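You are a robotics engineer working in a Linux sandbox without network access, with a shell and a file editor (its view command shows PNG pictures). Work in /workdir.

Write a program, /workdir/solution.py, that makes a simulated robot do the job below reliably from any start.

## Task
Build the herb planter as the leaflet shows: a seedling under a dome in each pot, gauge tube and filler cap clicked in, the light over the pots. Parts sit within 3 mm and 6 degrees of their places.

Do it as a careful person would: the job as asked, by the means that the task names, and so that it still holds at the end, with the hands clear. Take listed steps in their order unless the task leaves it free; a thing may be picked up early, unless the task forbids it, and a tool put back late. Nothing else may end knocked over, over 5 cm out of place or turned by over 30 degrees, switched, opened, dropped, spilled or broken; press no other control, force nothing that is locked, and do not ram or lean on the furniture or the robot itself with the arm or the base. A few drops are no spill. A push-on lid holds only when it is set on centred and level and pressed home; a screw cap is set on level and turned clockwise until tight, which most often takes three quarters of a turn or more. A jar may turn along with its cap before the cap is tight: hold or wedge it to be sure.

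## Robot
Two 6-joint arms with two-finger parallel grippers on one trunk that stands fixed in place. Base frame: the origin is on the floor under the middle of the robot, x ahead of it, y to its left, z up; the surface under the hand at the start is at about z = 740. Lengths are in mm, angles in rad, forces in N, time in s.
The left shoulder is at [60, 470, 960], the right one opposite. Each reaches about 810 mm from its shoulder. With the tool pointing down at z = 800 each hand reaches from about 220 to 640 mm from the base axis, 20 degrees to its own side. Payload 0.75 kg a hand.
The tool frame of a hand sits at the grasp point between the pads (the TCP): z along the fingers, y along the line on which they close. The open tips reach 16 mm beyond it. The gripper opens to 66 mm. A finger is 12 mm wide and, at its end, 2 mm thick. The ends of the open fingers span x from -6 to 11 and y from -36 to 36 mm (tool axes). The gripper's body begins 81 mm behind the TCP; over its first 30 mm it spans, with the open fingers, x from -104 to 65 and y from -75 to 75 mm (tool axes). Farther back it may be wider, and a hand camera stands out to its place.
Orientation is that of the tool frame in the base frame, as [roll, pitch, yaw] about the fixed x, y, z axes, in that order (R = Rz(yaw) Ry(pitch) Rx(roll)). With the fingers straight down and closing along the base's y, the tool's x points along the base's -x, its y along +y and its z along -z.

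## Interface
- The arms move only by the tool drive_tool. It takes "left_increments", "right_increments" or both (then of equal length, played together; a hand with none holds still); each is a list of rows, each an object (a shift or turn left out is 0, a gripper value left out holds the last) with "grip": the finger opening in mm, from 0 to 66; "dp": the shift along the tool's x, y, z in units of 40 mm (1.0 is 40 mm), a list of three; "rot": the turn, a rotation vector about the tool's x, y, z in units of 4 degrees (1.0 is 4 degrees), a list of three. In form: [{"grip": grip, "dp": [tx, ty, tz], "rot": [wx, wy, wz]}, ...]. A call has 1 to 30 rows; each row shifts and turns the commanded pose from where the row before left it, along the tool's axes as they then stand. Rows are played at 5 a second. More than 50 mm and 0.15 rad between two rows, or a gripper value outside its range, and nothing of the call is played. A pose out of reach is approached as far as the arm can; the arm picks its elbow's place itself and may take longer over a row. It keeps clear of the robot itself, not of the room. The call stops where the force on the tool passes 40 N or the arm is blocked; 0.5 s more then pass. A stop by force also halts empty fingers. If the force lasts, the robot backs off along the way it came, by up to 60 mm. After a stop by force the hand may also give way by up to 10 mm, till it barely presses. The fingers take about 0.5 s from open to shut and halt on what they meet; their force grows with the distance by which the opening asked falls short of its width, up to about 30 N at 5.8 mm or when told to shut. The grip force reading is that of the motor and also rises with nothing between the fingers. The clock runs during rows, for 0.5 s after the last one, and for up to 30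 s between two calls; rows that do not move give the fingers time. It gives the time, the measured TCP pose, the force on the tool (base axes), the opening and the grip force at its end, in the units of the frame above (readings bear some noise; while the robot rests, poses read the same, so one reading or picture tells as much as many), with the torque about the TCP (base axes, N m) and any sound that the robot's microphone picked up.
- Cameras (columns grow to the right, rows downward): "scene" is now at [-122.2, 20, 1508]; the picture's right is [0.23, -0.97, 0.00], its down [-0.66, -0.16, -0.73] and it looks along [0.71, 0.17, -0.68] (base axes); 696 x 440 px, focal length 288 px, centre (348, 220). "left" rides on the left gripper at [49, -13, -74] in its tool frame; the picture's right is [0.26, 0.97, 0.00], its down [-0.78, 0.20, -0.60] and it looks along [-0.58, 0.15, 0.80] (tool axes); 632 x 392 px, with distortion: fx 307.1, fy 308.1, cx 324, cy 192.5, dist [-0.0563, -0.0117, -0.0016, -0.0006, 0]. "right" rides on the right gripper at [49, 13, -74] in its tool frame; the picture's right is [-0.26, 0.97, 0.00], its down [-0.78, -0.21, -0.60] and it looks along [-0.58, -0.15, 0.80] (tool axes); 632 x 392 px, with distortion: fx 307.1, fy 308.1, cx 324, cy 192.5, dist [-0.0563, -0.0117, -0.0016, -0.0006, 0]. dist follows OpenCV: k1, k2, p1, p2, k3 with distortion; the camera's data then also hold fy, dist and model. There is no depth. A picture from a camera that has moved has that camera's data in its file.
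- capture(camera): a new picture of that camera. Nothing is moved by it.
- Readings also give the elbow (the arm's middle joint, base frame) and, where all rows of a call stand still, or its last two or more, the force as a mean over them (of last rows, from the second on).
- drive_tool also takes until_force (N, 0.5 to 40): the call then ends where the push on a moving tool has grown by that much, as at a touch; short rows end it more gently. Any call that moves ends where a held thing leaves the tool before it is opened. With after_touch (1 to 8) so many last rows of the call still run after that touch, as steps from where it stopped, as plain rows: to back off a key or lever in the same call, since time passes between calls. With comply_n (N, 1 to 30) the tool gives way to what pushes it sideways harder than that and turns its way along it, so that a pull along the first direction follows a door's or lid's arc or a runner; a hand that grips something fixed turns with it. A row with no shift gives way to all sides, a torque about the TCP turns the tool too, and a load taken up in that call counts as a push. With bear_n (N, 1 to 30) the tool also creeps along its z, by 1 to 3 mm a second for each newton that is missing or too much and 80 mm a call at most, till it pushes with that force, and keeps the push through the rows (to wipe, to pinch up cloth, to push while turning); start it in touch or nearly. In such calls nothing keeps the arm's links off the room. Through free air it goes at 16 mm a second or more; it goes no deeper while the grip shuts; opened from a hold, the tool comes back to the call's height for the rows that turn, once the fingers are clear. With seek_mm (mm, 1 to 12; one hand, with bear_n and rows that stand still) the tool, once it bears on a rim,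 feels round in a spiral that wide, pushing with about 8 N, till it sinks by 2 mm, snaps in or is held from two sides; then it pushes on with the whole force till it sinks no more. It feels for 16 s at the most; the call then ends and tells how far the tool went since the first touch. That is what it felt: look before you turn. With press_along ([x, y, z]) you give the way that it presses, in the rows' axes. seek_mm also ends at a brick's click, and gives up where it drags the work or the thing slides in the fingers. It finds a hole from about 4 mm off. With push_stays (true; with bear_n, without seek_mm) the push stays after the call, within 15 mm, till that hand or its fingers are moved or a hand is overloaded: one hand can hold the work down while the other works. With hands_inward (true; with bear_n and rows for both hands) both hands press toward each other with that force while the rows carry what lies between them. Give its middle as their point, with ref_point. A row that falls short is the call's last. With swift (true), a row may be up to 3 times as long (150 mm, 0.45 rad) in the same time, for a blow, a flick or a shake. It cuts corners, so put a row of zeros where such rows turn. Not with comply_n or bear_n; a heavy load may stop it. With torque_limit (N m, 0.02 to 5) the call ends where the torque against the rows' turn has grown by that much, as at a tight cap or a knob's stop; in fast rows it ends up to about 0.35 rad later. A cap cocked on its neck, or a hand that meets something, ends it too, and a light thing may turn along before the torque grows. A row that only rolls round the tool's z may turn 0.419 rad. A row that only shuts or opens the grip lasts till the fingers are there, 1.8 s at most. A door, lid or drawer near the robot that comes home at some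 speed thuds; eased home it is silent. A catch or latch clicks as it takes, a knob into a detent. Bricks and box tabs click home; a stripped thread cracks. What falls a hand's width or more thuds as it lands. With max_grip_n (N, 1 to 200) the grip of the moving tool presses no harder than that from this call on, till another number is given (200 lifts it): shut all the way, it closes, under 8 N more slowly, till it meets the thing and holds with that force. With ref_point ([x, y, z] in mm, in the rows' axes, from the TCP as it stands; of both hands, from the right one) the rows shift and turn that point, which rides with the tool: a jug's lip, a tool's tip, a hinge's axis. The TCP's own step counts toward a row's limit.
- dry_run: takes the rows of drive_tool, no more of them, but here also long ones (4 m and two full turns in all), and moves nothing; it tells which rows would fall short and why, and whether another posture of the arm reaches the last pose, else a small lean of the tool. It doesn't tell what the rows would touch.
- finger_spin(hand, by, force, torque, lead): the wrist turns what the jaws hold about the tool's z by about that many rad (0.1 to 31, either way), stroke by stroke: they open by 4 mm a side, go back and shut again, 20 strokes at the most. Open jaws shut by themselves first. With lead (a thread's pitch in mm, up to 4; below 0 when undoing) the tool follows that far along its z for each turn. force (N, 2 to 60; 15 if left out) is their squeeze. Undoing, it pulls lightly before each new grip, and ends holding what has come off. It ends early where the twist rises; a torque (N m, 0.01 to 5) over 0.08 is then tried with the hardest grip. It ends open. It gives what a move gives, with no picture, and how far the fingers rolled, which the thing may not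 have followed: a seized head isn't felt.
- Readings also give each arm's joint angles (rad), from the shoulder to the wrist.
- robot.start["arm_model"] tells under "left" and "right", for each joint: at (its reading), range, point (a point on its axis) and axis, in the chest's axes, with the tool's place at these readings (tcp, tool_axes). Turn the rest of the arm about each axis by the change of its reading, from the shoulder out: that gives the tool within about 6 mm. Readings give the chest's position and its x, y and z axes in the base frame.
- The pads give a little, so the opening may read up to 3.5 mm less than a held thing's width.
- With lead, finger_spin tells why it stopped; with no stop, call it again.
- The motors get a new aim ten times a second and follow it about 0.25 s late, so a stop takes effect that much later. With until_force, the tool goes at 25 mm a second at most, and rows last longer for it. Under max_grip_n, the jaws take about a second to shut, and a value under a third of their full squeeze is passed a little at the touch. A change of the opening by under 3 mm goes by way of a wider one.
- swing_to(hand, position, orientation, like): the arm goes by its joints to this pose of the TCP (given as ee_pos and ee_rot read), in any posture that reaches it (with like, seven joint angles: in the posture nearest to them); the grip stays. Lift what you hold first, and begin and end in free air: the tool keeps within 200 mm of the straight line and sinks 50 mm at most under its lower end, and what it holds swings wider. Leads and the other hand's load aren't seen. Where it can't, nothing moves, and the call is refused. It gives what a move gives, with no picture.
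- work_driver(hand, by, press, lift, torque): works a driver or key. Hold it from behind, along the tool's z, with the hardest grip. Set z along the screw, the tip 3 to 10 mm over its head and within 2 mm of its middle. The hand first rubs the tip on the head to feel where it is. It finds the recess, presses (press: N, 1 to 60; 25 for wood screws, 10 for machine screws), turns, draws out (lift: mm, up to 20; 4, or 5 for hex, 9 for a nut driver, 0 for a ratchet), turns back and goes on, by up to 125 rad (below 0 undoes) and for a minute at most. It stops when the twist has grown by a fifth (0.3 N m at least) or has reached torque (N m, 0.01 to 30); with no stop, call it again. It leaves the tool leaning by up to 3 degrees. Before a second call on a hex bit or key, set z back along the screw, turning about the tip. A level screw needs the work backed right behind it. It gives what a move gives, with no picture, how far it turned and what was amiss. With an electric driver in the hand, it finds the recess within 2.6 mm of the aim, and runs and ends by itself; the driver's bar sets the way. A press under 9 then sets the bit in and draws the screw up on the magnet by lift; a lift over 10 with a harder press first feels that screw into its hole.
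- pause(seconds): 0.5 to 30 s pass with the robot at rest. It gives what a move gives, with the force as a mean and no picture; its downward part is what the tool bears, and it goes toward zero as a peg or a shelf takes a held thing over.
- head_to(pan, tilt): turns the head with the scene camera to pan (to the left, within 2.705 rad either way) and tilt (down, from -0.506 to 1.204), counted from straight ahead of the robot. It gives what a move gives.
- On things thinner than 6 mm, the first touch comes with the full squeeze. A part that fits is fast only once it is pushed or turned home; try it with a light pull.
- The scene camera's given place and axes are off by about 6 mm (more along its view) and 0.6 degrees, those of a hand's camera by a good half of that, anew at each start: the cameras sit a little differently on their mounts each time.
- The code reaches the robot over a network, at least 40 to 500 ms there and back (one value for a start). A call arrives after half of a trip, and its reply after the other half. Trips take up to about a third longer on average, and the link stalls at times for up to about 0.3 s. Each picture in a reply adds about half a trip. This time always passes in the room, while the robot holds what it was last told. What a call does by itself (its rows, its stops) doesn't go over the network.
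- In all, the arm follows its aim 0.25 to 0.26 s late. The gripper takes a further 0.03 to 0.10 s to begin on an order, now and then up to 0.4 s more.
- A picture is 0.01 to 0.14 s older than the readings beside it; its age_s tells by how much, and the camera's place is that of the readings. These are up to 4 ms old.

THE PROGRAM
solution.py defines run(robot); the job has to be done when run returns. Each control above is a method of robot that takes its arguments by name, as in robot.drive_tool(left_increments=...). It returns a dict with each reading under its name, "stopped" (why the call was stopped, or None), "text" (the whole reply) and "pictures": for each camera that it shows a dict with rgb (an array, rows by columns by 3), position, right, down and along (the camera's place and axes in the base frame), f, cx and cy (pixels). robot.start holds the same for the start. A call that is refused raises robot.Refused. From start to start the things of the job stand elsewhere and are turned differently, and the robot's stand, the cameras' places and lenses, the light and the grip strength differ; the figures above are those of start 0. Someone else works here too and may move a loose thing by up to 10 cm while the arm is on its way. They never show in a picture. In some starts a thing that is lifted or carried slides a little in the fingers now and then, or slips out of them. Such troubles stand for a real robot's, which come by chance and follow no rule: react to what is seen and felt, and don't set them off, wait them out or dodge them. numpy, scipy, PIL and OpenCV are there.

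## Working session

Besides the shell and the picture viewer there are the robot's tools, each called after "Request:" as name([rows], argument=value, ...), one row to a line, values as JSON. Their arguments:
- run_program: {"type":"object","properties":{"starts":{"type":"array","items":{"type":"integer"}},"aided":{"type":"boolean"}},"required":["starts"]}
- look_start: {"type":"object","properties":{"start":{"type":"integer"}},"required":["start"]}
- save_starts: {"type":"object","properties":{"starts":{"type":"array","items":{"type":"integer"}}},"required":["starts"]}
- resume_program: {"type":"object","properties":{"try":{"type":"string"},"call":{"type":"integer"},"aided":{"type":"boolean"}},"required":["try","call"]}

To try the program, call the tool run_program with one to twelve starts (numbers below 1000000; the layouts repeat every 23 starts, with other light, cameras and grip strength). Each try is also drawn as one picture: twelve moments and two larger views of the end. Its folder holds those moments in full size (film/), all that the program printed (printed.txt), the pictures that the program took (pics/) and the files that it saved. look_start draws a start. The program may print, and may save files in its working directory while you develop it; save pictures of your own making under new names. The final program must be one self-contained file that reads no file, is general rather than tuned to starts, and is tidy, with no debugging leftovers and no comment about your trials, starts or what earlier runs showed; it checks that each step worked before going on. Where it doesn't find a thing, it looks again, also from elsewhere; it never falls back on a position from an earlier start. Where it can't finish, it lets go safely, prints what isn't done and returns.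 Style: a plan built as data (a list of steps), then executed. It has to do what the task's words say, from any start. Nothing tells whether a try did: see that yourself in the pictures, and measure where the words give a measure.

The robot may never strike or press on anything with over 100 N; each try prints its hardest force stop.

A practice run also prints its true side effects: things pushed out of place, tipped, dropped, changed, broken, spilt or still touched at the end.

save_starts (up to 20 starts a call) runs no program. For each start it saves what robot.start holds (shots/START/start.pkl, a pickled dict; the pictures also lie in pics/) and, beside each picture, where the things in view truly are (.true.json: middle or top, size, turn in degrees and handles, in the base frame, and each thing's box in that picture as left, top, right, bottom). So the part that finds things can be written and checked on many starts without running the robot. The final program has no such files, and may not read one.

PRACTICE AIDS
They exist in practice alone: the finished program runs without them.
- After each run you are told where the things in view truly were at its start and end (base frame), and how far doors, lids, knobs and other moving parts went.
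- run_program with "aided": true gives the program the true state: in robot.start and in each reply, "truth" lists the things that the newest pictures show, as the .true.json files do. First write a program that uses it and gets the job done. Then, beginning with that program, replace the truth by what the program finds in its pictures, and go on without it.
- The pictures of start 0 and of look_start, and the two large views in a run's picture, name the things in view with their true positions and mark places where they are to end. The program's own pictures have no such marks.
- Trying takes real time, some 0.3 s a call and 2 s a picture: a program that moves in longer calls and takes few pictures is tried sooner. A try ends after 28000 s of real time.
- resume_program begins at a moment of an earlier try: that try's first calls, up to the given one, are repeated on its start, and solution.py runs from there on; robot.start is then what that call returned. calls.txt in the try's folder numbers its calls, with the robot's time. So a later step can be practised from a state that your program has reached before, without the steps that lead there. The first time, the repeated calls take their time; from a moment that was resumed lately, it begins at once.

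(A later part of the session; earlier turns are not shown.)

```bash
cd /workdir/dev/src; cat 60_world.py 70_arm.py 75_plan.py
```

```text
# ---------------------------------------------------------------- the things on the table

SURE = 0.7


def resting(shape, shift):
    """How far a thing at rest may be from a guess at its pose."""
    height, tilt = (3.0, 2.0) if shape in (DECK, LAMP, LEAFLET) else (0.3, 0.1)
    return spread_of(shift, height, tilt, shift / shape.radius / DEG)


class World:
    """The things whose poses are known, those that were lost, those built in by name, and the table's outline."""

    def __init__(self):
        self.things, self.lost, self.built, self.corners = [], [], {}, None

    def all(self, *shapes):
        return [thing for thing in self.things if thing.shape in shapes]

    def first(self, shape):
        return next(iter(self.all(shape)), None)

    def loose(self, *shapes):
        return [thing for thing in self.all(*shapes) if thing not in self.built.values()]

    def without(self, thing):
        return [other for other in self.things if other is not thing]

    def lose(self, thing):
        self.things = self.without(thing)
        self.lost.append(thing)

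    def find_table(self, view):
        xs, ys = np.arange(100, 1000, 4), np.arange(-1000, 1000, 4)
        spots = lattice(xs, ys, [TABLE])
        blue = ndimage.binary_opening(view.look_up("blue", view.project(spots)).reshape(len(xs), len(ys)) > 160, iterations=2)
        labels = ndimage.label(ndimage.binary_dilation(blue, iterations=3))[0] * blue
        top = spots[labels.ravel() == np.bincount(labels[blue]).argmax(), :2]
        self.corners = cv2.boxPoints(cv2.minAreaRect(top.astype(np.float32))).astype(float)

    def inland(self, points):
        """How far the points lie inside the table's edge."""
        sides = np.roll(self.corners, -1, 0) - self.corners
        normals = sides[:, ::-1] * (-1, 1) / np.linalg.norm(sides, axis=1)[:, None]
        return (points[..., :2] @ normals.T - (self.corners * normals).sum(1)).min(-1)

    def ground(self, spots):
        """The spots, each at the height of the table or of a tray's floor."""
        spots = np.c_[spots[:, :2], np.full(len(spots), TABLE)]
        for tray in self.all(TRAY):
            spots[(np.abs(carry(invert(tray.pose), spots)[:, :2]) < TRAY.high[:2]).all(1), 2] = TABLE + 4
        return spots

    def spots(self, grain, margin=0.0, near=None, reach=math.inf):
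        """A grid of spots on the table, perhaps only those within reach of a point."""
        spots = lattice(*(np.arange(low, high, grain) for low, high in zip(self.corners.min(0), self.corners.max(0))))
        spots = spots[self.inland(spots) > margin]
        return self.ground(spots if near is None else spots[np.linalg.norm(spots - near[:2], axis=1) < reach])

    def overlaps(self, thing):
        inner = carry(thing.pose, thing.shape.middle + 0.75 * (thing.shape.skin - thing.shape.middle))
        return any(other.distance(inner).min() < 0 or length(other.middle - thing.middle) < 25 for other in self.things
                   if other is not thing and (other.shape is TRAY) == (thing.shape is TRAY))

    def search(self, shape, views, count=1, stances=1, near=None, reach=math.inf):
        """Adds up to count more things of one shape that the views show, and gives them."""
        spots = self.spots(shape.grain, 0.6 * (shape.high - shape.middle)[:2].min(), near, reach)
        for thing in self.things if shape.grain < 5 else ():
            spots = spots[thing.distance(spots + 10 * UP) > 5]
        solid = [thing for thing in self.things if thing.shape is not TRAY or shape is TRAY]
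        areas = {view: view.unexplained(solid) for view in views}
        rated, found, step = [], [], 0.7 * shape.grain
        for stance in shape.stances[:stances] if len(spots) else ():
            for pose in scan(shape, stance, views, areas, spots, count + 7):
                fit = Fit(Thing(shape, pose), resting(shape, 2 * shape.grain))
                snap(fit, views, np.array([0, 0, step / shape.radius, step, step, 0]), areas)
                if not self.overlaps(fit.thing):
                    adjust(views, [fit], self.things, (4, 3, 2))
                    templates = [Template(view, fit.thing, areas[view]) for view in views]
                    rated.append((fit.rating + likeness(templates, np.eye(4)[None], 1.0)[0], fit))
        for _, fit in sorted(rated, key=lambda pair: -pair[0]):
            if fit.rating > SURE and len(found) < count and not self.overlaps(fit.thing):
                found.append(fit.thing)
                self.things.append(fit.thing)
        return found

    def refine(self, views, reaches, shift=3.0):
        """Fits the cameras and all things to each other."""
        fits = [Fit(thing, resting(thing.shape, shift)) for thing in self.things]
        adjust(views, fits, self.things, reaches, calibrate=True)
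        return fits

    def turn_trough(self, views):
        """Settles at which end of the trough the float's well stands."""
        trough = self.first(TROUGH)
        poses, edges = (trough.pose, trough.pose @ turned(z=math.pi)), []
        for trough.pose in poses:
            outlines = [Outline(view, trough, self.things).near((*GAUGE, 42), 20) for view in views]
            edges.append(sum(outline.measure(2).support()[0] for outline in outlines if len(outline.points)))
        trough.pose = poses[int(np.argmax(edges))]

    def survey(self, overview, views):
        """Finds everything from the head's picture and the hands' pictures, calibrating the arms on the way."""
        self.find_table(overview)
        for shape in (TROUGH, LEAFLET, DECK, LAMP):
            self.search(shape, [overview])
        shifts = []
        for calibration in dict.fromkeys(view.calibration for view in views):
            own = [view for view in views if view.calibration is calibration]
            find_mount(own)
            shifts.append(align(own, self.things))
        move = frame((*np.mean(shifts, 0), 0))
        for thing in self.things:
            thing.pose = move @ thing.pose
        views = [overview, *views]
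        overview.given = move @ overview.given
        overview.update()
        self.refine(views, (14, 10, 7, 5), 15.0)
        self.turn_trough(views)
        self.refine(views, (5, 4, 3), 10.0)
        self.find_table(overview)
        for group in ((TRAY,), (POT, SEEDLING), (CAP, FLOAT, POST, DOME, TUBE)):
            for shape in group:
                self.search(shape, views, STOCK[shape])
            fits = self.refine(views, (4, 3, 2))
        self.things = [fit.thing for fit in fits if fit.rating > SURE]
        if self.missing():
            self.complete(views)
            fits = self.refine(views, (4, 3, 2))
        return fits

    def missing(self):
        return [shape for shape, count in STOCK.items() if len(self.all(shape)) < count]

    def complete(self, views, near=None, reach=math.inf):
        """Looks for what is missing, also lying down or upside down."""
        for shape in self.missing():
            self.search(shape, views, STOCK[shape] - len(self.all(shape)), len(shape.stances), near, reach)
# ---------------------------------------------------------------- an arm

OPEN = 66.0
SPAN = 590.0
STIFFNESS = 1000 * np.array([43, 265, 227, 10.4, 37, 10.4])
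FRICTION = 3.5


class Trouble(Exception):
    """Something did not go as planned, so the step has to be taken up anew."""


def wrist_of(poses):
    return poses[..., :3, 3] - HAND * poses[..., :3, 2]


def between(start, end, share):
    return start @ motion(share * step_of(invert(start) @ end))


class Arm:
    """One arm. Its poses are true ones; the readings and the command follow from the calibration.

    load is the thing in its fingers, hold that thing's pose in the tool's axes, and width the gap on it.
    """

    def __init__(self, robot, side):
        self.robot, self.side, self.load, self.hold, self.width = robot, side, None, None, 0.0
        self.take(robot.start)
        self.command = self.reading
        self.calibration = Calibration(side, invert(self.reading) @ View(robot.start["pictures"][side]).given)

    def take(self, reply):
        attitude = Rotation.from_euler("xyz", reply[f"{self.side}_ee_rot"]).as_matrix()
        self.reading = frame(reply[f"{self.side}_ee_pos"], attitude)
        self.gap, self.report = reply[f"{self.side}_finger_gap"], reply.get("text", "")
        if self.load:
            self.load.pose = self.pose @ self.hold

    @property
    def pose(self):
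        return self.calibration.true_pose(self.reading)

    def miss(self, pose):
        return self.pose[:3, 3] - pose[:3, 3]

    def look(self):
        return View(self.robot.capture(camera=self.side)["pictures"][self.side], self.calibration, self.gap)

    def drive(self, commands, grip=None, rest=1, **options):
        """Plays one row for each commanded pose, and then some that stand still."""
        rows, last = [], self.command
        for command in list(commands) + [commands[-1] if len(commands) else last] * rest:
            step, last = step_of(invert(last) @ command), command
            rows.append({"dp": (step[3:] / 40).tolist(), "rot": (step[:3] / (4 * DEG)).tolist()})
        if grip is not None:
            rows[0]["grip"] = float(np.clip(grip, 0, OPEN))
        reply = self.robot.drive_tool(**{f"{self.side}_increments": rows}, **options)
        self.take(reply)
        self.command = self.reading if reply["stopped"] or "out of reach" in self.report else last
        if reply["stopped"]:
            raise Trouble(f"the {self.side} hand stopped: {reply['stopped']}")
        if self.load and self.gap < self.width / 2:
            raise Trouble(f"the {self.load.shape.name} slipped out")

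    def ease(self, command, pace, **options):
        """Takes the command straight to a pose close by, in rows of about pace mm."""
        step = step_of(invert(self.command) @ command)
        count = int(np.clip(max(length(step[3:]), 200 * length(step[:3])) / pace + 2, 2, 26))
        self.drive([self.command @ motion(step * (k + 1) / count) for k in range(count)], **options)

    def nudge(self, pose, gain=1.0, pace=5.0):
        """Moves the command by as much as the tool is short of a true pose close by."""
        self.ease(self.command @ motion(gain * step_of(invert(self.reading) @ self.calibration.reading_for(pose))), pace)

    def within_reach(self, pose):
        out = wrist_of(pose) - SHOULDER[self.side]
        return frame(-out * max(0, 1 - SPAN / length(out))) @ pose

    def way(self, poses):
        """Poses close together along a way through the given ones, which goes by the joints in between."""
        joints = [inverse(self.side, pose) for pose in poses]
        result = []
        for start, end, first, last in zip(poses, poses[1:], joints, joints[1:]):
            count = 2 + int(max(np.abs(last - first).max() / 0.04, length(end[:3, 3] - start[:3, 3]) / 12))
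            for share in np.arange(1, count + 1) / count:
                if np.abs(last - first)[[0, 3, 5]].max() < 0.3:
                    result.append(between(start, end, share))
                else:
                    pose = forward(self.side, first + share * (last - first))[0]
                    result.append(self.within_reach(raised(pose, start[2, 3] + share * (end - start)[2, 3] - pose[2, 3])))
        return result

    def follow(self, poses, grip=None, pace=None):
        """Goes through the true poses, easing in and out; pace is the longest row in mm."""
        pace = pace or (30 if self.load else 42)
        commands = [self.command] + self.way([self.command] + [self.calibration.reading_for(pose) for pose in poses])
        steps = np.array([step_of(invert(a) @ b) for a, b in zip(commands, commands[1:])])
        marks = np.r_[0, np.cumsum(np.maximum(np.linalg.norm(steps[:, 3:], axis=1), 320 * np.linalg.norm(steps[:, :3], axis=1)))] / pace
        calls = 1 + int(marks[-1] / 25)
        count = 3 + int(marks[-1] / calls + 0.999)
        speeds = np.minimum(np.minimum(np.arange(1, count + 1), np.arange(count, 0, -1)), 3.0)
        for call in range(calls):
            places = np.interp((call + np.cumsum(speeds) / speeds.sum()) * marks[-1] / calls, marks, np.arange(len(marks)))
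            indices = np.minimum(places.astype(int), len(steps) - 1)
            self.drive([commands[i] @ motion((place - i) * steps[i]) for i, place in zip(indices, places)], grip)

    def bent(self, force):
        """The change of the command by which the soft joints push the tool straight down with a force."""
        joints = inverse(self.side, self.reading)
        pose, axes = forward(self.side, joints)
        torques = axes.T @ np.r_[np.cross(pose[:3, 3], UP), UP] * -force
        return forward(self.side, joints + torques / STIFFNESS)[0] @ invert(pose)

    def rise(self, height):
        """Goes straight up after a descent, first taking up the joints' friction."""
        start = self.bent(-2 * FRICTION) @ self.command
        shares = np.linspace(0, 1, 3 + int(height / 7))[1:]
        self.drive([between(self.command, start, 0.5), start] + [self.within_reach(raised(start, share * height)) for share in shares])

    def touch(self, depth, force=2.0, **options):
        """Creeps down till the load bears on something, and gives the command at which it just rests there."""
        start, height = self.command, self.reading[2, 3]
        self.drive([], rest=min(30, 8 + int(depth / 2.5)), bear_n=force, press_along=(-self.reading[2, :3]).tolist(), **options)
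        rest = raised(start, self.reading[2, 3] - height)
        self.command = raised(rest, -force - 2)
        return rest

    def grip(self, gap, **options):
        self.drive([], gap, rest=3, **options)

    def reset(self):
        """Gives the arm an absolute aim in free air, so that its command is known again."""
        aim = self.within_reach(raised(self.reading, 15))
        orientation = Rotation.from_matrix(aim[:3, :3]).as_euler("xyz").tolist()
        self.take(self.robot.swing_to(hand=self.side, position=aim[:3, 3].tolist(), orientation=orientation))
        self.command = aim
# ---------------------------------------------------------------- the plan

# A step sets one part on the part of an earlier step; seat is its pose in that part's frame. The other lengths are
# heights over the seat: at clear it is free of everything, at entry it meets a narrow rim, and where there is no such
# rim it is let go at drop and centres itself. A part that clicks is pressed till the click is heard.
Step = namedtuple("Step", "name shape on seat clear entry drop clicks", defaults=(0, 0, False))

PLAN = [
    Step("deck", DECK, "trough", upright(0, 0, 52), clear=11, entry=8),
    Step("float", FLOAT, "deck", upright(*GAUGE, -47), clear=68, entry=67),
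    Step("filler cap", CAP, "deck", upright(*FILLER, 12.1), clear=9, entry=8, clicks=True),
    Step("gauge tube", TUBE, "deck", upright(*GAUGE, 12.5), clear=30, entry=7.6, clicks=True),
    *(Step(f"pot {n}", POT, "deck", upright(*at, -28.7), clear=44, drop=5) for n, at in enumerate(HOLES, 1)),
    *(Step(f"seedling {n}", SEEDLING, f"pot {n}", upright(0, 0, 2), clear=52, drop=8) for n in range(1, 5)),
    *(Step(f"dome {n}", DOME, f"pot {n}", upright(0, 0, 46), clear=28, entry=7) for n in range(1, 5)),
    Step("post", POST, "deck", upright(*SOCKET, PLATE), clear=25, entry=24.5),
    Step("lamp", LAMP, "post", upright(0, 0, 107), clear=24, entry=23),
]
```

```bash
cd /workdir/dev/src; cat 80_planning.py 90_build.py
```

```text
# ---------------------------------------------------------------- choosing grasps and ways

TIP, PAD = 15.0, 2.0


def hand_points(gap):
    """Points over a hand in the tool's axes, and how much room each of them needs."""
    sections = np.array([(-76, -21, 21, 6, 30), (-52, -26, 29, 6, 30), (-36, -18, 20, 4, 25), (-20, -12, 16, 2, 17),
                         (0, -6, 12, 0, 8), (TIP, -5, 10, 0, 2)])
    parts = []
    for z in (TIP, 10, 4, -3, -11, -20, -28, -36, -44, -52, -64, -76):
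        x0, x1, y0, y1 = (np.interp(z, sections[:, 0], column) for column in sections[:, 1:].T)
        parts += [lattice(np.linspace(x0, x1, 4), sign * (gap / 2 + np.array([y0, y1])), [z]) for sign in (1, -1)]
    boxes = (((-22, 22, 4), (-78, 78, 11), (-103, -77, 2)), ((38, 70, 3), (-30, 30, 4), (-102, -72, 2)),
             ((-112, -40, 5), (-24, 24, 4), (-141, -94, 3)), ((-35, 35, 3), (-35, 35, 3), (-235, -125, 4)))
    points = np.vstack(parts + [lattice(*(np.linspace(*axis) for axis in box)) for box in boxes])
    return points, np.interp(points[:, 2], (-70, -10, TIP), (6, 2, 0))


def room_for(points, things, floor=TABLE):
    """How far each point is from the table and from the nearest of the things."""
    room, flat = points[..., 2].ravel() - floor, points.reshape(-1, 3)
    low, high = flat.min(0), flat.max(0)
    for thing in things:
        if length(thing.middle - np.clip(thing.middle, low, high)) < thing.shape.radius + 30:
            local = carry(invert(thing.pose), flat)
            near = np.flatnonzero(((local > thing.shape.low - 30) & (local < thing.shape.high + 30)).all(1))
            room[near] = np.minimum(room[near], thing.shape.distance(local[near]))
    return room.reshape(points.shape[:-1])


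def placed(poses, points):
    return points @ poses[:, :3, :3].transpose(0, 2, 1) + poses[:, None, :3, 3]


def excess(values, limit, unit):
    return (np.maximum(values - limit, 0) / unit) ** 2


def strain(arm, poses):
    """How awkward each tool pose is for the arm; infinite beyond its limits."""
    span = np.linalg.norm(wrist_of(poses) - SHOULDER[arm.side], axis=-1)
    joints = inverse(arm.side, poses) - arm.calibration.values[:6]
    lean, roll, bend = joints[..., 1], np.abs(joints[..., [3, 5]]).max(-1), joints[..., 4]
    cost = excess(span, 545, 35) + excess(lean, 1.1, 0.08) + excess(-bend, -0.6, 0.25) + excess(roll, 0.5, 2.5) + excess(-span, -260, 40)
    return np.where((span < SPAN) & (span > 170) & (lean < 1.21) & (bend > 0.17) & (bend < 2.05) & (roll < 2.95), cost, np.inf)


def crowding(poses, gap, things, rises=(0,)):
    """How tight it is for the hand at each pose and straight above it; infinite where it would touch."""
    points, needs = hand_points(gap)
    points = placed(poses, points)
    room = np.min([(room_for(points + rise * UP, things) - needs).min(1) for rise in rises], 0)
    return np.where(room > 0, excess(-room, -6, 4), np.inf)


class Grip(namedtuple("Grip", "at width headings", defaults=((0,),))):
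    """Where the pads take a part, how thick it is there, and which ways the hand may head in its frame."""

    def grasp(self, heading, tilt, bite=7.0):
        return tool_pose(self.at, heading * DEG, tilt * DEG) @ frame((-PAD, 0, bite - TIP))


GRIPS = {
    TROUGH: [Grip((0, side * 62.5, 44), 3, (0, 180)) for side in (1, -1)],
    DECK: [Grip((*SOCKET, 29), 25.4, (0, 180))],
    POT: [Grip((0, 0, 49.5), 49.4)],
    SEEDLING: [Grip((0, 0, 52), 32.4)],
    DOME: [Grip((0, 0, 24), 42.8)],
    TUBE: [Grip((0, 0, 45), 17)],
    CAP: [Grip((0, 0, 14.5), 34.4)],
    FLOAT: [Grip((0, 0, 81), 5.5)],
    POST: [Grip((0, 0, 95), 16)],
    LAMP: [Grip((0, 0, 14), 25.6, (-90, 90)), Grip((0, 0, 23), 25.6, (0, 180))],
}
TILTS = (-45, -20, -10, 0, 8, 16, 24, 32, 39, 45, 50, 53, 56, 59)
Route = namedtuple("Route", "cost thing arm grip grasp start end final", defaults=(False,))


def turns_of(shape, free=False):
    """The turns about its own axis that leave a part as it is; with free, any turns."""
    step = 15 * DEG if free or shape.round else shape.period
    return np.array([turned(z=angle) for angle in np.arange(0, 2 * math.pi - 1e-6, step)])


def best_turns(arm, poses, grasps, gap, things, rise):
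    """For each grasp, which of a part's like poses suits the arm best, and at what cost."""
    tools = poses[None] @ grasps[:, None]
    costs = np.maximum(strain(arm, tools), strain(arm, raised(tools, rise)))
    costs[np.abs(tools[..., 2, 1]) > 0.2] = np.inf
    possible = np.isfinite(costs)
    if possible.any():
        costs[possible] += crowding(tools[possible], gap, things, (0, 14, 32))
    return costs.min(1), poses[costs.argmin(1)]


def find_route(arms, others, thing, ends, rise=40.0):
    """The arm and grasp that best take a thing from where it is to one of the end poses, among the other things."""
    starts, routes = thing.pose @ turns_of(thing.shape), []
    for arm, grip in itertools.product(arms, GRIPS[thing.shape]):
        choices = np.array(list(itertools.product(grip.headings, TILTS)))
        grasps = np.array([grip.grasp(*choice) for choice in choices])
        costs, picks = best_turns(arm, starts, grasps, min(grip.width + 14, OPEN), others, 40.0)
        costs += np.where(choices[:, 1] > 0, choices[:, 1] / 22, np.minimum(choices[:, 1] / -10, 3)) ** 2
        able = np.isfinite(costs)
        if able.any():
            placing, places = best_turns(arm, ends, grasps[able], grip.width + 6, others, rise)
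            routes += [Route(cost, thing, arm, grip, *rest) for cost, *rest in zip(costs[able] + placing, grasps[able], picks[able], places)]
    return cheapest(routes)


def cheapest(routes):
    return min((route for route in routes if route and route.cost < np.inf), key=lambda route: route.cost, default=None)


def find_outlook(arm, world, points, like, distances=(150, 190, 240), skip=()):
    """A tool pose, turned much like a given one, from which the hand's camera has a clear view of the points."""
    middle, heading = points.mean(0), math.atan2(-like[0, 1], like[1, 1])
    mount = arm.calibration.mount
    choices = lattice(np.arange(-180, 180, 20), (-10, 5, 20, 35), distances)
    poses = np.array([tool_pose(middle, heading + swing * DEG, tilt * DEG) @ frame(-carry(mount, np.array([0, -0.27, 0.96]) * distance))
                      for swing, tilt, distance in choices])
    costs = strain(arm, poses) + (choices[:, 0] / 60) ** 2 + (choices[:, 1] / 25) ** 2 + (choices[:, 2] - distances[0]) / 50
    things, rated = world.without(arm.load), []
    for index in np.argsort(costs):
        if costs[index] >= min(rated, default=(np.inf,))[0]:
            break
        cost = costs[index] + crowding(raised(poses[index, None], -15), OPEN, things)[0]
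        if cost < np.inf:
            eye = (poses[index] @ mount)[:3, 3]
            hidden = [thing.hides(points, eye) for thing in things if thing not in skip and length(thing.middle - middle) < thing.shape.radius + 150]
            rated.append((cost + 12 * np.any(hidden + [np.zeros(len(points))], 0).mean(), index))
    return poses[min(rated)[1]] if rated else None


def find_way(arm, world, goal, gap):
    """Poses that lead the hand and its load up, over the things, and down to the goal."""
    start, points = arm.pose, hand_points(gap)[0][::2]
    if arm.load:
        points = np.vstack([points, carry(arm.hold, arm.load.shape.skin)])
    near = length(goal[:3, 3] - start[:3, 3]) < 130
    for height in np.arange(min(start[2, 3], goal[2, 3]), 1150, 12):
        ends = [arm.within_reach(raised(pose, max(least, height - pose[2, 3]))) for pose, least in ((start, 0), (goal, 24))]
        room = room_for(placed(np.array(ends[:1] + arm.way(ends)), points), world.without(arm.load), TABLE + 60 * bool(world.lost))
        if room.min() > (16 if near else 32):
            break
    return ends + [goal]


# ---------------------------------------------------------------- choosing places

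RELAY = 3.0
SMALL = (POT, SEEDLING, DOME, TUBE, CAP, FLOAT)
FOOTPRINT = Shape("footprint", [TROUGH.prisms[0]], ())


def reach_cost(side, points):
    """The cost of the lean that an arm needs to work at each point."""
    distance = np.linalg.norm(points[..., :2] - SHOULDER[side][:2], axis=-1)
    return np.where(distance < 705, excess(distance, 530, 100) + excess(-distance, -260, 40), np.inf)


def nearest_side(point):
    return min(SHOULDER, key=lambda side: length(point - SHOULDER[side]))


def glide(start, end, count=9):
    """Poses from one on the table to another, shifted and turned evenly."""
    turning = wrapped(yaw_of(end) - yaw_of(start))
    return np.array([upright(*(start + share * (end - start))[:3, 3], yaw_of(start) + share * turning) for share in np.linspace(0, 1, count)])


def find_spots(world, thing, sides, kept=()):
    """Free spots where a part can stand within reach of the given arms, best first."""
    spots, size = world.spots(15, 45), thing.shape.high[:2].max()
    solid = [Thing(FOOTPRINT, other.pose) if other.shape is TROUGH else other for other in world.without(thing) if other.shape is not TRAY]
    room = np.min([other.distance(spots + 10 * UP) for other in solid + list(kept)], 0) - size
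    rims = np.min([np.abs(TRAY.prisms[1].distance(carry(invert(tray.pose), spots) + 1000 * UP)) for tray in world.all(TRAY)], 0, initial=np.inf)
    costs = sum(reach_cost(side, spots) for side in sides) + excess(-room, -50, 14) + np.linalg.norm(spots - thing.middle, axis=1) / 400
    costs[(room < 18) | (rims < size + 8)] = np.inf
    while costs.min() < np.inf:
        spot = spots[costs.argmin()]
        costs[np.linalg.norm(spots - spot, axis=1) < 50] = np.inf
        yield frame(spot)


def routes_aside(arms, world, thing, sides, kept=(), stances=(np.eye(4),)):
    """Routes that set a part down on free spots."""
    for spot, stance in itertools.product(itertools.islice(find_spots(world, thing, sides, kept), 7), stances):
        ends = spot @ turns_of(thing.shape, free=True) @ stance
        if stance[2, 2] < 0.5:
            ends = (ends[:, None] @ turns_of(thing.shape)).reshape(-1, 4, 4)
        route = find_route(arms, world.without(thing), thing, ends)
        if route:
            yield route


def find_move(arms, world, parts, ends, rise):
    """The next move toward getting one of the parts to one of the end poses, by way of the table if that is easier."""
    best = cheapest(find_route(arms, world.without(part), part, ends, rise) for part in parts)
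    best, detours = best and best._replace(final=True), []
    for part in parts if not best or best.cost > 2 * RELAY else ():
        for sides in dict.fromkeys((nearest_side(part.middle), side) for side in SHOULDER if reach_cost(side, ends[0, :3, 3]) < np.inf):
            for first in routes_aside(arms, world, part, sides):
                second = find_route(arms, world.without(part), Thing(part.shape, first.end), ends, rise)
                best = cheapest([best, second and first._replace(cost=first.cost + RELAY + second.cost)])
                detours.append(first)
    for part in parts if not best else ():
        lying = [stance for stance in part.shape.stances if abs(stance[2, 2]) < 0.5] if part.pose[2, 2] < -0.5 else []
        detours += routes_aside(arms, world, part, [nearest_side(part.middle)], stances=lying)
    return best or cheapest(detours) or find_clearing(arms, world, parts)


def find_clearing(arms, world, parts):
    """A route that takes away what stands closest to one of the parts."""
    pairs = [(length(other.middle - part.middle), other) for part in parts for other in world.loose(*SMALL) if other not in parts]
    for distance, other in sorted(pairs, key=lambda pair: pair[0]):
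        kept = [Thing(FOOTPRINT, part.pose @ turned(z=angle)) for part in parts for angle in (0, 90 * DEG)]
        route = distance < 140 and cheapest(routes_aside(arms, world, other, [nearest_side(other.middle)], kept))
        if route:
            return route
    return None


def seats_on(trough):
    seats = {"trough": trough}
    for step in PLAN:
        seats[step.name] = seats[step.on] @ step.seat
    return seats


def find_sites(world):
    """For each turn of the trough, the pose where it suits the arms best, with the cost and the parts in its way."""
    trough = world.first(TROUGH)
    grid = lattice(np.arange(290, 600, 12), np.arange(-200, 200, 12), np.arange(0, 360, 15))
    poses = np.array([trough.pose] + [upright(x, y, TABLE, yaw * DEG) for x, y, yaw in grid])
    turning = wrapped(np.arctan2(poses[:, 1, 0], poses[:, 0, 0]) - yaw_of(trough.pose))
    costs, seats = RELAY * (np.arange(len(poses)) > 0) + turning**2, seats_on(poses)
    for step in PLAN:
        points = placed(seats[step.name], np.array([GRIPS[step.shape][0].at]))[:, 0]
        parts = np.array([thing.middle for thing in world.all(step.shape)] or [trough.middle])
        costs += np.min([reach_cost(side, points) + 1.5 * RELAY * (np.linalg.norm((parts - shoulder)[:, :2], axis=1) > 720).mean()
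                         for side, shoulder in SHOULDER.items()], 0)
    small = world.all(*SMALL)
    fixed = [thing for thing in world.without(trough) if thing not in small]
    outline, sites = FOOTPRINT.prisms[0].ring(8, 8)[0][::2], {None: (costs[0], trough.pose, [])}
    least = min(15, room_for(carry(trough.pose, outline), fixed, -np.inf).min() - 1)
    for index in np.argsort(costs[1:]) + 1:
        if costs[index] >= min(site[0] for site in sites.values()) + 8:
            break
        way, yaw = glide(trough.pose, poses[index]), grid[index - 1, 2]
        if costs[index] >= sites.get(yaw, (np.inf,))[0] or world.inland(carry(way[-1], outline)).min() < 15:
            continue
        if room_for(carry(way[-1], outline), fixed, -np.inf).min() > 15 and room_for(placed(way, outline), fixed, -np.inf).min() > least:
            in_way = [thing for thing in small
                      if FOOTPRINT.distance(placed(np.linalg.inv(way[1:]), thing.middle[None]) * (1, 1, 0) + 10 * UP).min() < thing.shape.radius * 0.6 + 14]
            if costs[index] + RELAY * len(in_way) < sites.get(yaw, (np.inf,))[0]:
                sites[yaw] = (costs[index] + RELAY * len(in_way), poses[index], in_way)
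    return sorted(sites.values(), key=lambda site: site[0])


def find_siting_move(arms, world):
    """The next move toward having the trough where the arms can fill it, or None if it is there."""
    trough, rated = world.first(TROUGH), []
    for cost, pose, in_way in find_sites(world):
        others, seats = [thing for thing in world.without(trough) if thing not in in_way], seats_on(pose)
        for step in (step for step in PLAN if step.shape not in SMALL):
            for part in world.all(step.shape):
                route = find_route(arms, [], part, seats[step.name] @ turns_of(step.shape))
                cost += route.cost if route else 20
        route = None
        if pose is not trough.pose:
            kept = [Thing(FOOTPRINT, own) for own in glide(trough.pose, pose)]
            aside = [next(routes_aside(arms, world, thing, [nearest_side(thing.middle)], kept), None) for thing in in_way]
            slide = find_route(arms, others, trough, pose[None], 10)
            if not slide or not all(aside):
                continue
            route, cost = cheapest(aside) or slide, cost + slide.cost
        rated.append((cost, route))
    return min(rated, key=lambda pair: pair[0])[1]
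# ---------------------------------------------------------------- doing the job

# Where each hand looks from at first: x, y toward the other side, z, heading and tilt in degrees.
SURVEY = {
    "right": [(350, 0, 980, 40, 10), (370, -110, 1000, 110, -15), (460, -70, 980, 70, 15), (320, -80, 1000, 10, -15),
              (260, -210, 1030, 10, -10), (500, -170, 990, 70, 0), (470, -290, 980, -40, -10), (540, -370, 980, 40, -10),
              (440, -530, 1010, 110, -15), (370, -400, 1030, 20, -25)],
    "left": [(310, -180, 1040, 10, -20), (320, -50, 990, 10, -10), (400, -100, 980, 70, 10), (440, -140, 1010, 130, -25),
             (410, -360, 1050, 30, -25), (540, -440, 1020, -50, -20), (450, -450, 990, -30, -15), (400, -380, 980, -85, 5)]}
PARKED = (170, -560, 1020, -30, 0)


def sided(side, x, y, z, heading, tilt):
    return tool_pose((x, SENSE[side] * y, z), SENSE[side] * heading * DEG, tilt * DEG)


class Builder:
    def __init__(self, robot):
        self.robot, self.world, self.placed = robot, World(), {}
        self.arms = [Arm(robot, side) for side in SURVEY]

    def go(self, arm, goal, gap=None):
        for other in self.arms:
            if other is not arm and length(other.miss(sided(other.side, *PARKED))) > 60:
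                other.follow(find_way(other, self.world, sided(other.side, *PARKED), other.gap))
        arm.follow(find_way(arm, self.world, goal, max(gap or 0, arm.gap)), gap)

    def survey(self):
        for arm in self.arms:
            arm.follow([sided(arm.side, *PARKED)], OPEN)
        self.robot.head_to(pan=0, tilt=0.85)
        overview, views = View(self.robot.capture(camera="scene")["pictures"]["scene"]), []
        for arm in self.arms:
            for spot in SURVEY[arm.side]:
                arm.follow([sided(arm.side, *spot)])
                views.append(arm.look())
            arm.follow([sided(arm.side, *PARKED)])
        self.world.survey(overview, views)
        self.placed["trough"] = self.world.first(TROUGH)

    def refit(self, view, thing, shift=8.0):
        """Fits a resting thing to a picture; what is built moves as one."""
        before = thing.pose
        turning = 0.01 if thing.shape.round and tilt_of(before) < 0.2 else shift / thing.shape.radius / DEG
        fit = best_fit(thing, [view], self.world.things, spread_of(shift, 1.0, 0.15, turning))
        fit.step[[0, 1, 5]] = 0
        fit.update()
        if thing.shape in (TROUGH, DECK) and thing in self.placed.values():
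            for other in self.placed.values():
                if other is not thing:
                    other.pose = thing.pose @ invert(before) @ other.pose
        return fit

    def fit_load(self, arm, view):
        """Finds how the load sits between the fingers."""
        arm.load.pose = view.tool @ arm.hold
        fit = best_fit(arm.load, [view], self.world.things, np.array([1.5 * DEG, 4 * DEG, 1.0 * DEG, 2.0, 0.4, 2.0]), view.tool)
        arm.hold = invert(view.tool) @ arm.load.pose
        return fit

    def inspect(self, arm, thing, like, part=None):
        """Looks at a thing, or at some points of it, from close by."""
        points = carry(thing.pose, thing.shape.skin[::5]) if part is None else part
        distances = np.array([150, 190, 240]) + 0.6 * np.ptp(points, axis=0).max()
        self.go(arm, find_outlook(arm, self.world, points, like, distances, [thing]))
        view = arm.look()
        return self.refit(view, thing)

    def pick(self, thing, route):
        arm, grip = route.arm, route.grip
        thing.pose = route.start
        self.inspect(arm, thing, thing.pose @ route.grasp, carry(thing.pose, circle(0, 12) + grip.at))
        tool = thing.pose @ route.grasp
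        above = thing.shape.high[2] - grip.at[2] + 22
        self.go(arm, raised(tool, above + 10), min(grip.width + 16, OPEN))
        for height in (above, above - 8):
            arm.nudge(raised(tool, height))
        self.refit(arm.look(), thing, 3.0)
        tool = thing.pose @ route.grasp
        for height in (above - 13, 4, 0):
            arm.nudge(raised(tool, height))
        if abs(arm.miss(tool)[2]) > 1.2:
            arm.nudge(tool)
        arm.grip(0, max_grip_n=grip.force)
        arm.load, arm.hold = thing, invert(arm.pose) @ thing.pose
        arm.hold[1, 3] = 0 if thing.shape.round else arm.hold[1, 3]

    def lift(self, arm):
        lifted = arm.within_reach(raised(arm.pose, 40))
        arm.nudge(lifted, pace=8)
        arm.nudge(lifted, pace=8)
        arm.weigh()
        arm.view = arm.look()
        self.fit_load(arm, arm.view)

    def release(self, arm, gap):
        arm.load.pose = arm.pose @ arm.hold
        arm.grip(gap)
        arm.load = None
        arm.weigh()
        arm.follow([arm.within_reach(raised(arm.pose, 60))], pace=12)

    def set_down(self, route):
        arm = route.arm
        self.go(arm, raised(route.end, 30) @ invert(arm.hold))
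        self.fit_load(arm, arm.look())
        tool = route.end @ invert(arm.hold)
        arm.nudge(raised(tool, 10))
        arm.nudge(raised(tool, 0))
        arm.drive([between(arm.command, raised(arm.reading, -4), k / 6) for k in range(1, 7)])
        self.release(arm, route.grip.width + 12)

    def slide(self, route):
        arm = route.arm
        start, goal = arm.load.pose, route.end
        arm.follow([raised(glide(start, goal, share) @ invert(arm.hold), 8) for share in np.linspace(0, 1, 9)], pace=8)
        arm.nudge(raised(goal @ invert(arm.hold), 0))
        arm.drive([between(arm.command, arm.reading, k / 6) for k in range(1, 7)])
        self.release(arm, route.grip.width + 16)

    def peek(self, arm, guide, seat, clear):
        """A tool pose with the load near its seat, from which the camera sees much of the guide round the seat."""
        tool, view, rated = raised(seat, clear + 20) @ invert(arm.hold), copy.copy(arm.view), []
        ahead, side = np.cross(tool[:3, 1], UP), tool[:3, 1] * (1, 1, 0)
        size = 100 if arm.load.shape is DECK else 30
        others = [thing for thing in self.world.things if thing is not arm.load]
        spot = carry(invert(guide.pose), raised(seat, clear)[:3, 3])
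        for back, across, up in lattice((-25, 0, 30, 60), (-size, 0, size), (0, 25)):
            pose = frame(across * side - back * ahead + up * UP) @ tool
            arm.load.pose = pose @ arm.hold
            points = np.vstack([carry(pose, hand_points(arm.gap)[0]), carry(arm.load.pose, arm.load.shape.skin)])
            if strain(arm, pose) < np.inf and room_for(points, others).min() > 14:
                view.reading = arm.calibration.reading_for(pose)
                view.update()
                seen = np.exp(-np.linalg.norm(Outline(view, guide, self.world.things).points - spot, axis=1) / (1.5 * size)).sum()
                rated.append((seen * (1 - length([back, across, up]) / (6 * size)), pose))
        return max(rated, key=lambda pair: pair[0], default=(0, tool))[1]

    def hover(self, step, route):
        """Brings the load near its seat, looks, and gives the seat."""
        arm, guide = route.arm, self.placed[step.on]
        seat = invert(guide.pose) @ route.end
        self.go(arm, self.peek(arm, guide, route.end, step.clear))
        view = arm.look()
        self.fit_load(arm, view)
        self.refit(view, guide)
        self.go(arm, raised(guide.pose @ seat, step.clear + 14) @ invert(arm.hold))
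        return guide.pose @ seat
```

```bash
cd /workdir/dev; cat harness.py exp.py t40.py plan_draw.py build.py tr.sh vs.py; cat ../solution.py | head -30; ls ../runs | tail -20
```

```text
import os; os.environ['OMP_NUM_THREADS']=os.environ['OPENBLAS_NUM_THREADS']='1'
import sys,pickle,time,glob; sys.path.insert(0,'/workdir/dev')
import sol; from sol import *
np.set_printoptions(suppress=True,linewidth=200,precision=1)
def draw(view,things,scene,z=1.5):
    im=view.rgb[...,::-1].copy(); m=view.layer('open'); im[(m==0)&(cv2.dilate(m,np.ones((3,3)))>0)]=(255,0,255)
    im=cv2.resize(im,None,fx=z,fy=z,interpolation=cv2.INTER_CUBIC)
    for t in things:
        o=Outline(view,t,scene)
        if not len(o.points): continue
        o.measure(2); ok=(o.strength>0)&(abs(o.misses())<1.1)
        for u,k in zip((view.project(carry(t.pose,o.points))+.5)*z-.5,ok):
            cv2.circle(im,tuple(np.rint(u*8).astype(int).tolist()),8,(0,255,255) if k else (0,0,255),-1,cv2.LINE_AA,3)
    return im
class Rec:
    def __init__(s,robot,n=0):
        s.r=robot; s.start=robot.start; s.Refused=robot.Refused; s.n=n; s.truth={}; s.last=robot.start; s.file=open('trace.txt','w',buffering=1); s.pic=0
    def log(s,*a): print(*a,file=s.file)
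    def __getattr__(s,name):
        def call(**kw):
            d=getattr(s.r,name)(**kw); s.n+=1
            if name=='capture':
                s.pic=s.n; s.truth=d.get('truth'); s.log(s.n,'capture',kw['camera'])
            else:
                s.last=d; side=kw.get('hand') or ('left' if 'left_increments' in kw else 'right'); rows=kw.get(side+'_increments',[])
                extra=[l for l in d['text'].split('\n') if not l.startswith(('left_','right_','clock','chest','head pan')) and 'joints allow' not in l]
                s.log(s.n,'%.0fs'%d['clock'],side[0],len(rows),{k:(np.round(v,2).tolist()) for k,v in kw.items() if not k.endswith('increments') and k!='hand'} or '',np.array(d[side+'_ee_pos']),'F',np.array(d[side+'_contact_force']),'gap',d[side+'_finger_gap'],d[side+'_grip_force'],' | '.join(extra))
            return d
        return call
REC=None
def log(*a): REC.log('   ',*a)
def save(b,name):
    r=b.robot; b.robot=None
    for a in b.arms: a.robot=None
    pickle.dump((b,r.n),open(f'cp_{name}.pkl'.replace(' ','_'),'wb')); b.robot=r
    for a in b.arms: a.robot=r
    log('CHECKPOINT',name,r.n); print('checkpoint',name,r.n)
def begin(robot,resume=None):
    global REC
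    REC=Rec(robot)
    if resume:
        b,REC.n=pickle.load(open(resume,'rb')); b.robot=REC
        for a in b.arms: a.robot=REC
    else: b=Builder(REC)
    return b
FITS={}
def dump(b,view,fit,tag):
    FITS.setdefault(REC.pic,[]).append(fit.thing)
    cv2.imwrite(f'v{REC.pic:04d}.jpg',draw(view,FITS[REC.pic],b.world.things))
    layers=view.layers; view.layers={}; pickle.dump((view,[(t.shape.name,t.pose) for t in b.world.things]),open(f'v{REC.pic:04d}.pkl','wb')); view.layers=layers
    t=fit.thing; tr=[x for x in REC.truth or [] if t.shape.name.split()[-1]==x['name'].split()[-1] or (t.shape is LAMP and x['name']=='grow light')]
    e=min((t.middle-x['centre'] for x in tr),key=length,default='')
    log(tag,t.shape.name,'step',fit.step[:3]/DEG,fit.step[3:],'doubt',fit.doubt[:3]/DEG,fit.doubt[3:],'rating %.2f seen %.0f'%(fit.rating,fit.seen),'vs truth',e)
def wrap(cls,name,after):
    f=getattr(cls,name)
    def g(*a,**k):
        r=f(*a,**k); after(r,*a,**k); return r
    setattr(cls,name,g)
wrap(Builder,'refit',lambda fit,b,view,*a,**k:dump(b,view,fit,'refit'))
wrap(Builder,'fit_load',lambda fit,b,arm,view,*a,**k:dump(b,view,fit,'load'))
wrap(Arm,'nudge',lambda r,arm,pose,*a,**k:log('miss',arm.miss(pose),turn_of(arm.pose@invert(pose))/DEG))
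def show_route(r):
    t=r.start@r.grasp; e=r.end@r.grasp
    log('route %.1f'%r.cost,r.arm.side,'tilt %.0f'%(math.acos(-r.grasp[2,2])/DEG),'q',inverse(r.arm.side,t).round(2).tolist(),inverse(r.arm.side,e).round(2).tolist())
SH={s.name:s for s in STOCK}
def _shape(n): return SH[n]
Shape.__reduce__=lambda s:(_shape,(s.name,))
SH['footprint']=FOOTPRINT
from harness import *
def resync(b,arm):
    p=raised(arm.reading,15); arm.take(b.robot.swing_to(hand=arm.side,position=p[:3,3].tolist(),orientation=Rotation.from_matrix(p[:3,:3]).as_euler('xyz').tolist())); arm.command=p
    log('swing lag',arm.reading[:3,3]-p[:3,3],(inverse(arm.side,arm.reading)-inverse(arm.side,p))*1e3)
def put(b,step,off=(0,0),seek=True):
    W=b.world; ends=b.placed[step.on].pose@step.seat@turns_of(step.shape)
    rs=[(find_route(b.arms,W,t,ends,step.clear+14),t) for t in W.all(step.shape) if t not in b.placed.values()]
    r,thing=min([x for x in rs if x[0]],key=lambda x:x[0].cost); show_route(r); arm=r.arm
    b.pick(thing,r); b.lift(arm)
    seat=b.hover(step,r); guide=b.placed[step.on]; rel=invert(guide.pose)@seat
    tool=seat@invert(arm.hold)
    arm.nudge(raised(tool,step.clear+9))
    v=arm.look(); b.fit_load(arm,v)
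    tool=seat@invert(arm.hold); b.job=(step,r,thing,seat)
    save(b,step.name+' hover'); finish(b)
def finish(b):
    step,r,thing,seat=b.job; arm=r.arm; tool=seat@invert(arm.hold)
    if step.clear>step.entry+5: arm.nudge(raised(tool,step.clear+3)); arm.nudge(raised(tool,step.entry+9))
    if step.entry:
        for k in range(5):
            arm.nudge(raised(tool,step.entry+6-.7*k),gain=.8)
            if length(arm.miss(tool)[:2])<.5: break
        arm.press(3,seconds=2); log('pressed 3',arm.miss(tool))
        v=arm.look(); b.fit_load(arm,v)
        if arm.miss(tool)[2]>step.entry-2.5:
            arm.press(max(step.push,8),seek_mm=4); log('seek',arm.miss(tool))
        arm.press(max(step.push,3),seconds=4); log('pressed',arm.miss(tool))
        v=arm.look(); b.fit_load(arm,v)
        arm.drive([raised(arm.command,2)]*2)
    else:
        for h in (25,12,5): arm.nudge(raised(tool,h))
    b.release(arm,r.grip.width+10); resync(b,arm); thing.pose=seat; b.placed[step.name]=thing
    b.inspect(arm,thing,tool); log('rel',step_of(invert(seat)@thing.pose)*np.repeat((1/DEG,1),3)); save(b,step.name)
from plan_draw import *
class FA:
    def __init__(s,side): s.side=side; s.calibration=Calibration(side,np.eye(4))
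arms=[FA('right'),FA('left')]
def tl(r): return '%s%d:%.1f'%(r.arm.side[0],round(math.asin((invert(r.grasp)[:3,2]@np.array([1,0,0]))*-1)/DEG),r.cost) if r else 'NONE'
for k in map(int,sys.argv[1:]):
    W=world(k); W0=world(k); t0=time.time(); tr=W.first(TROUGH); W.built['trough']=tr; out=[]; n=0
    for _ in range(10):
        r=find_siting_move(arms,W)
        if not r: break
        out.append(r.thing.shape.name[:2].upper()+' '+tl(r)); r.thing.pose=r.end; n+=1
    out.append('(%d %d %d) %.0fs'%(*tr.pose[:2,3],yaw_of(tr.pose)/DEG,time.time()-t0))
    for shape,steps in itertools.groupby(PLAN,lambda s:s.shape):
      for st in sorted(steps,key=lambda s:-length((W.built[s.on].pose@s.seat)[:3,3]-SHOULDER['right'])):
        seat=W.built[st.on].pose@st.seat
        for _ in range(5):
            r=find_move(arms,W,W.loose(st.shape),raised(seat,st.drop)@turns_of(st.shape),st.clear+14-st.drop)
            out.append((st.name[:2] if not r or r.final else r.thing.shape.name[:2].upper())+' '+tl(r)); n+=1
            if not r or r.final: break
            r.thing.pose=r.end
        t=r.thing if r else W.loose(st.shape)[0]
        t.pose=seat; W.built[st.name]=t
    print(k,'%.0fs'%(time.time()-t0),n,'|'.join(out),flush=True)
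from dv import *
SH={s.name:s for s in STOCK}
def world(k):
    T,C,cal=pickle.load(open(f'/workdir/dev/worlds/w{k}.pkl','rb')); W=World(); W.corners=C; W.things=[Thing(SH[n],p) for n,p in T]; return W
COL={'trough':(0,160,0),'deck':(90,90,90),'lamp':(200,0,200),'tray':(180,180,180),'leaflet':(0,200,200),'pot':(0,0,0),'seedling':(0,90,140),'dome':(255,120,0),'gauge tube':(255,0,255),'filler cap':(0,150,255),'float':(0,0,255),'post':(120,0,120)}
def topview(W,extra=(),res=3.6,label=''):
    im=np.full((int(760/res),int(1400/res),3),255,'u1'); px=lambda p:np.rint(np.c_[(750-p[:,1])/res,(900-p[:,0])/res]).astype('i4')
    cv2.polylines(im,[px(W.corners)],True,(200,120,60))
    for s in SHOULDER.values():
        for r in (570,700): cv2.circle(im,px(s[None])[0].tolist(),int(r/res),(200,220,255))
    for t,c in [(t,COL[t.shape.name]) for t in W.things]+[(t,(0,0,255)) for t in extra]:
        cv2.polylines(im,[cv2.convexHull(px(carry(t.pose,t.shape.skin)))],True,c)
        if t.shape in(TROUGH,DECK):
            for q in (GAUGE,SOCKET): cv2.circle(im,px(carry(t.pose,[(*q,0)]))[0].tolist(),2,c)
    cv2.putText(im,label,(3,14),0,.5,(0,0,0)); return im
if __name__=='__main__':
    ks=[k for k in range(23) if os.path.exists(f'/workdir/dev/worlds/w{k}.pkl')]
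    sheet([topview(world(k),label=str(k)) for k in ks],4,'/tmp/top.png')
import glob,sys
src='\n\n'.join(open(f).read().rstrip('\n')+'\n' for f in sorted(glob.glob('/workdir/dev/src/*.py')))
open('/workdir/dev/sol.py','w').write(src)
#!/bin/bash
# tr.sh RUN from to
f=$(ls -d /workdir/runs/$1*|head -1)/trace.txt
awk -v a=$2 -v b=$3 '/^[0-9]/{n=$1} n>=a&&n<=b' $f | sed 's/stops so far: [0-9]*, the hardest at [0-9]* N//; s/(the readings are from after the stop)//; s/press_along/pa/' | awk '/^    miss/{printf " %s",$0; next}{printf "\n%s",$0}END{print ""}' | tr -s ' ' | cut -c1-${4:-330}
import sys,cv2,glob
from show import sheet
run=glob.glob(f'/workdir/runs/{sys.argv[1]}*')[0]
ims=[]
for n in sys.argv[2:]:
    im=cv2.imread(f'{run}/v{int(n):04d}.jpg'); im=cv2.resize(im,None,fx=.78,fy=.78,interpolation=cv2.INTER_AREA) if len(sys.argv)>4 else im; cv2.putText(im,n,(5,20),0,.7,(0,255,0),2); ims.append(im)
sheet(ims,2 if len(ims)>2 else 1,'/tmp/v.png')
import sys; sys.path.insert(0,'/workdir/dev')
from harness import *
import harness
from exp import *
def run(robot):
    b=begin(robot,'/workdir/runs/018_start0/cp_gauge_tube.pkl')
    R=harness.REC; D=[]
    arm=b.arms[1]
    def rec(tag):
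        d=R.last; D.append((tag,arm.command,arm.reading,np.r_[d['left_wrist_torque'],d['left_contact_force']],d['left_joint angles']))
    rng=np.random.default_rng(0)
    for spot,head,tilt in (((470,390,746+15),0,0),((560,400,746+15),0,24),((400,400,746+15),30,10)):
        p=tool_pose(spot,head*DEG,tilt*DEG)
        b.go(arm,raised(p,40),0); rec('free')
        for k in range(8):
            arm.follow([raised(p,45)@motion(rng.normal(size=6)*np.repeat((3*DEG,6),3))]); rec('free')
        arm.follow([raised(p,20)]); rec('free')
        c=arm.command
        for dz in (25,45,65,85,60,30):
            arm.drive([between(arm.command,raised(c,-dz),k/5) for k in range(1,6)],rest=3); rec('press')
            if dz==45:
                c1=arm.command
                for st in ((0,0,0,6,0,0),(0,0,0,-6,0,0),(0,0,0,0,6,0),(0,0,0,0,-6,0),(0,0,.05,0,0,0),(0,0,-.05,0,0,0),(0,0,0,0,0,0)):
                    arm.drive([between(arm.command,c1@motion(np.array(st,float)),k/3) for k in range(1,4)],rest=3); rec('side')
        arm.follow([raised(p,60)])
    pickle.dump(D,open('D.pkl','wb'))
012_start35
012_start36
012_start37
012_start38
012_start39
012_start40
012_start41
012_start42
012_start43
012_start44
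012_start45
013_start0
014_start0
015_start0
016_start0
017_start0
018_start0
019_start0
020_start0
021_start0
```

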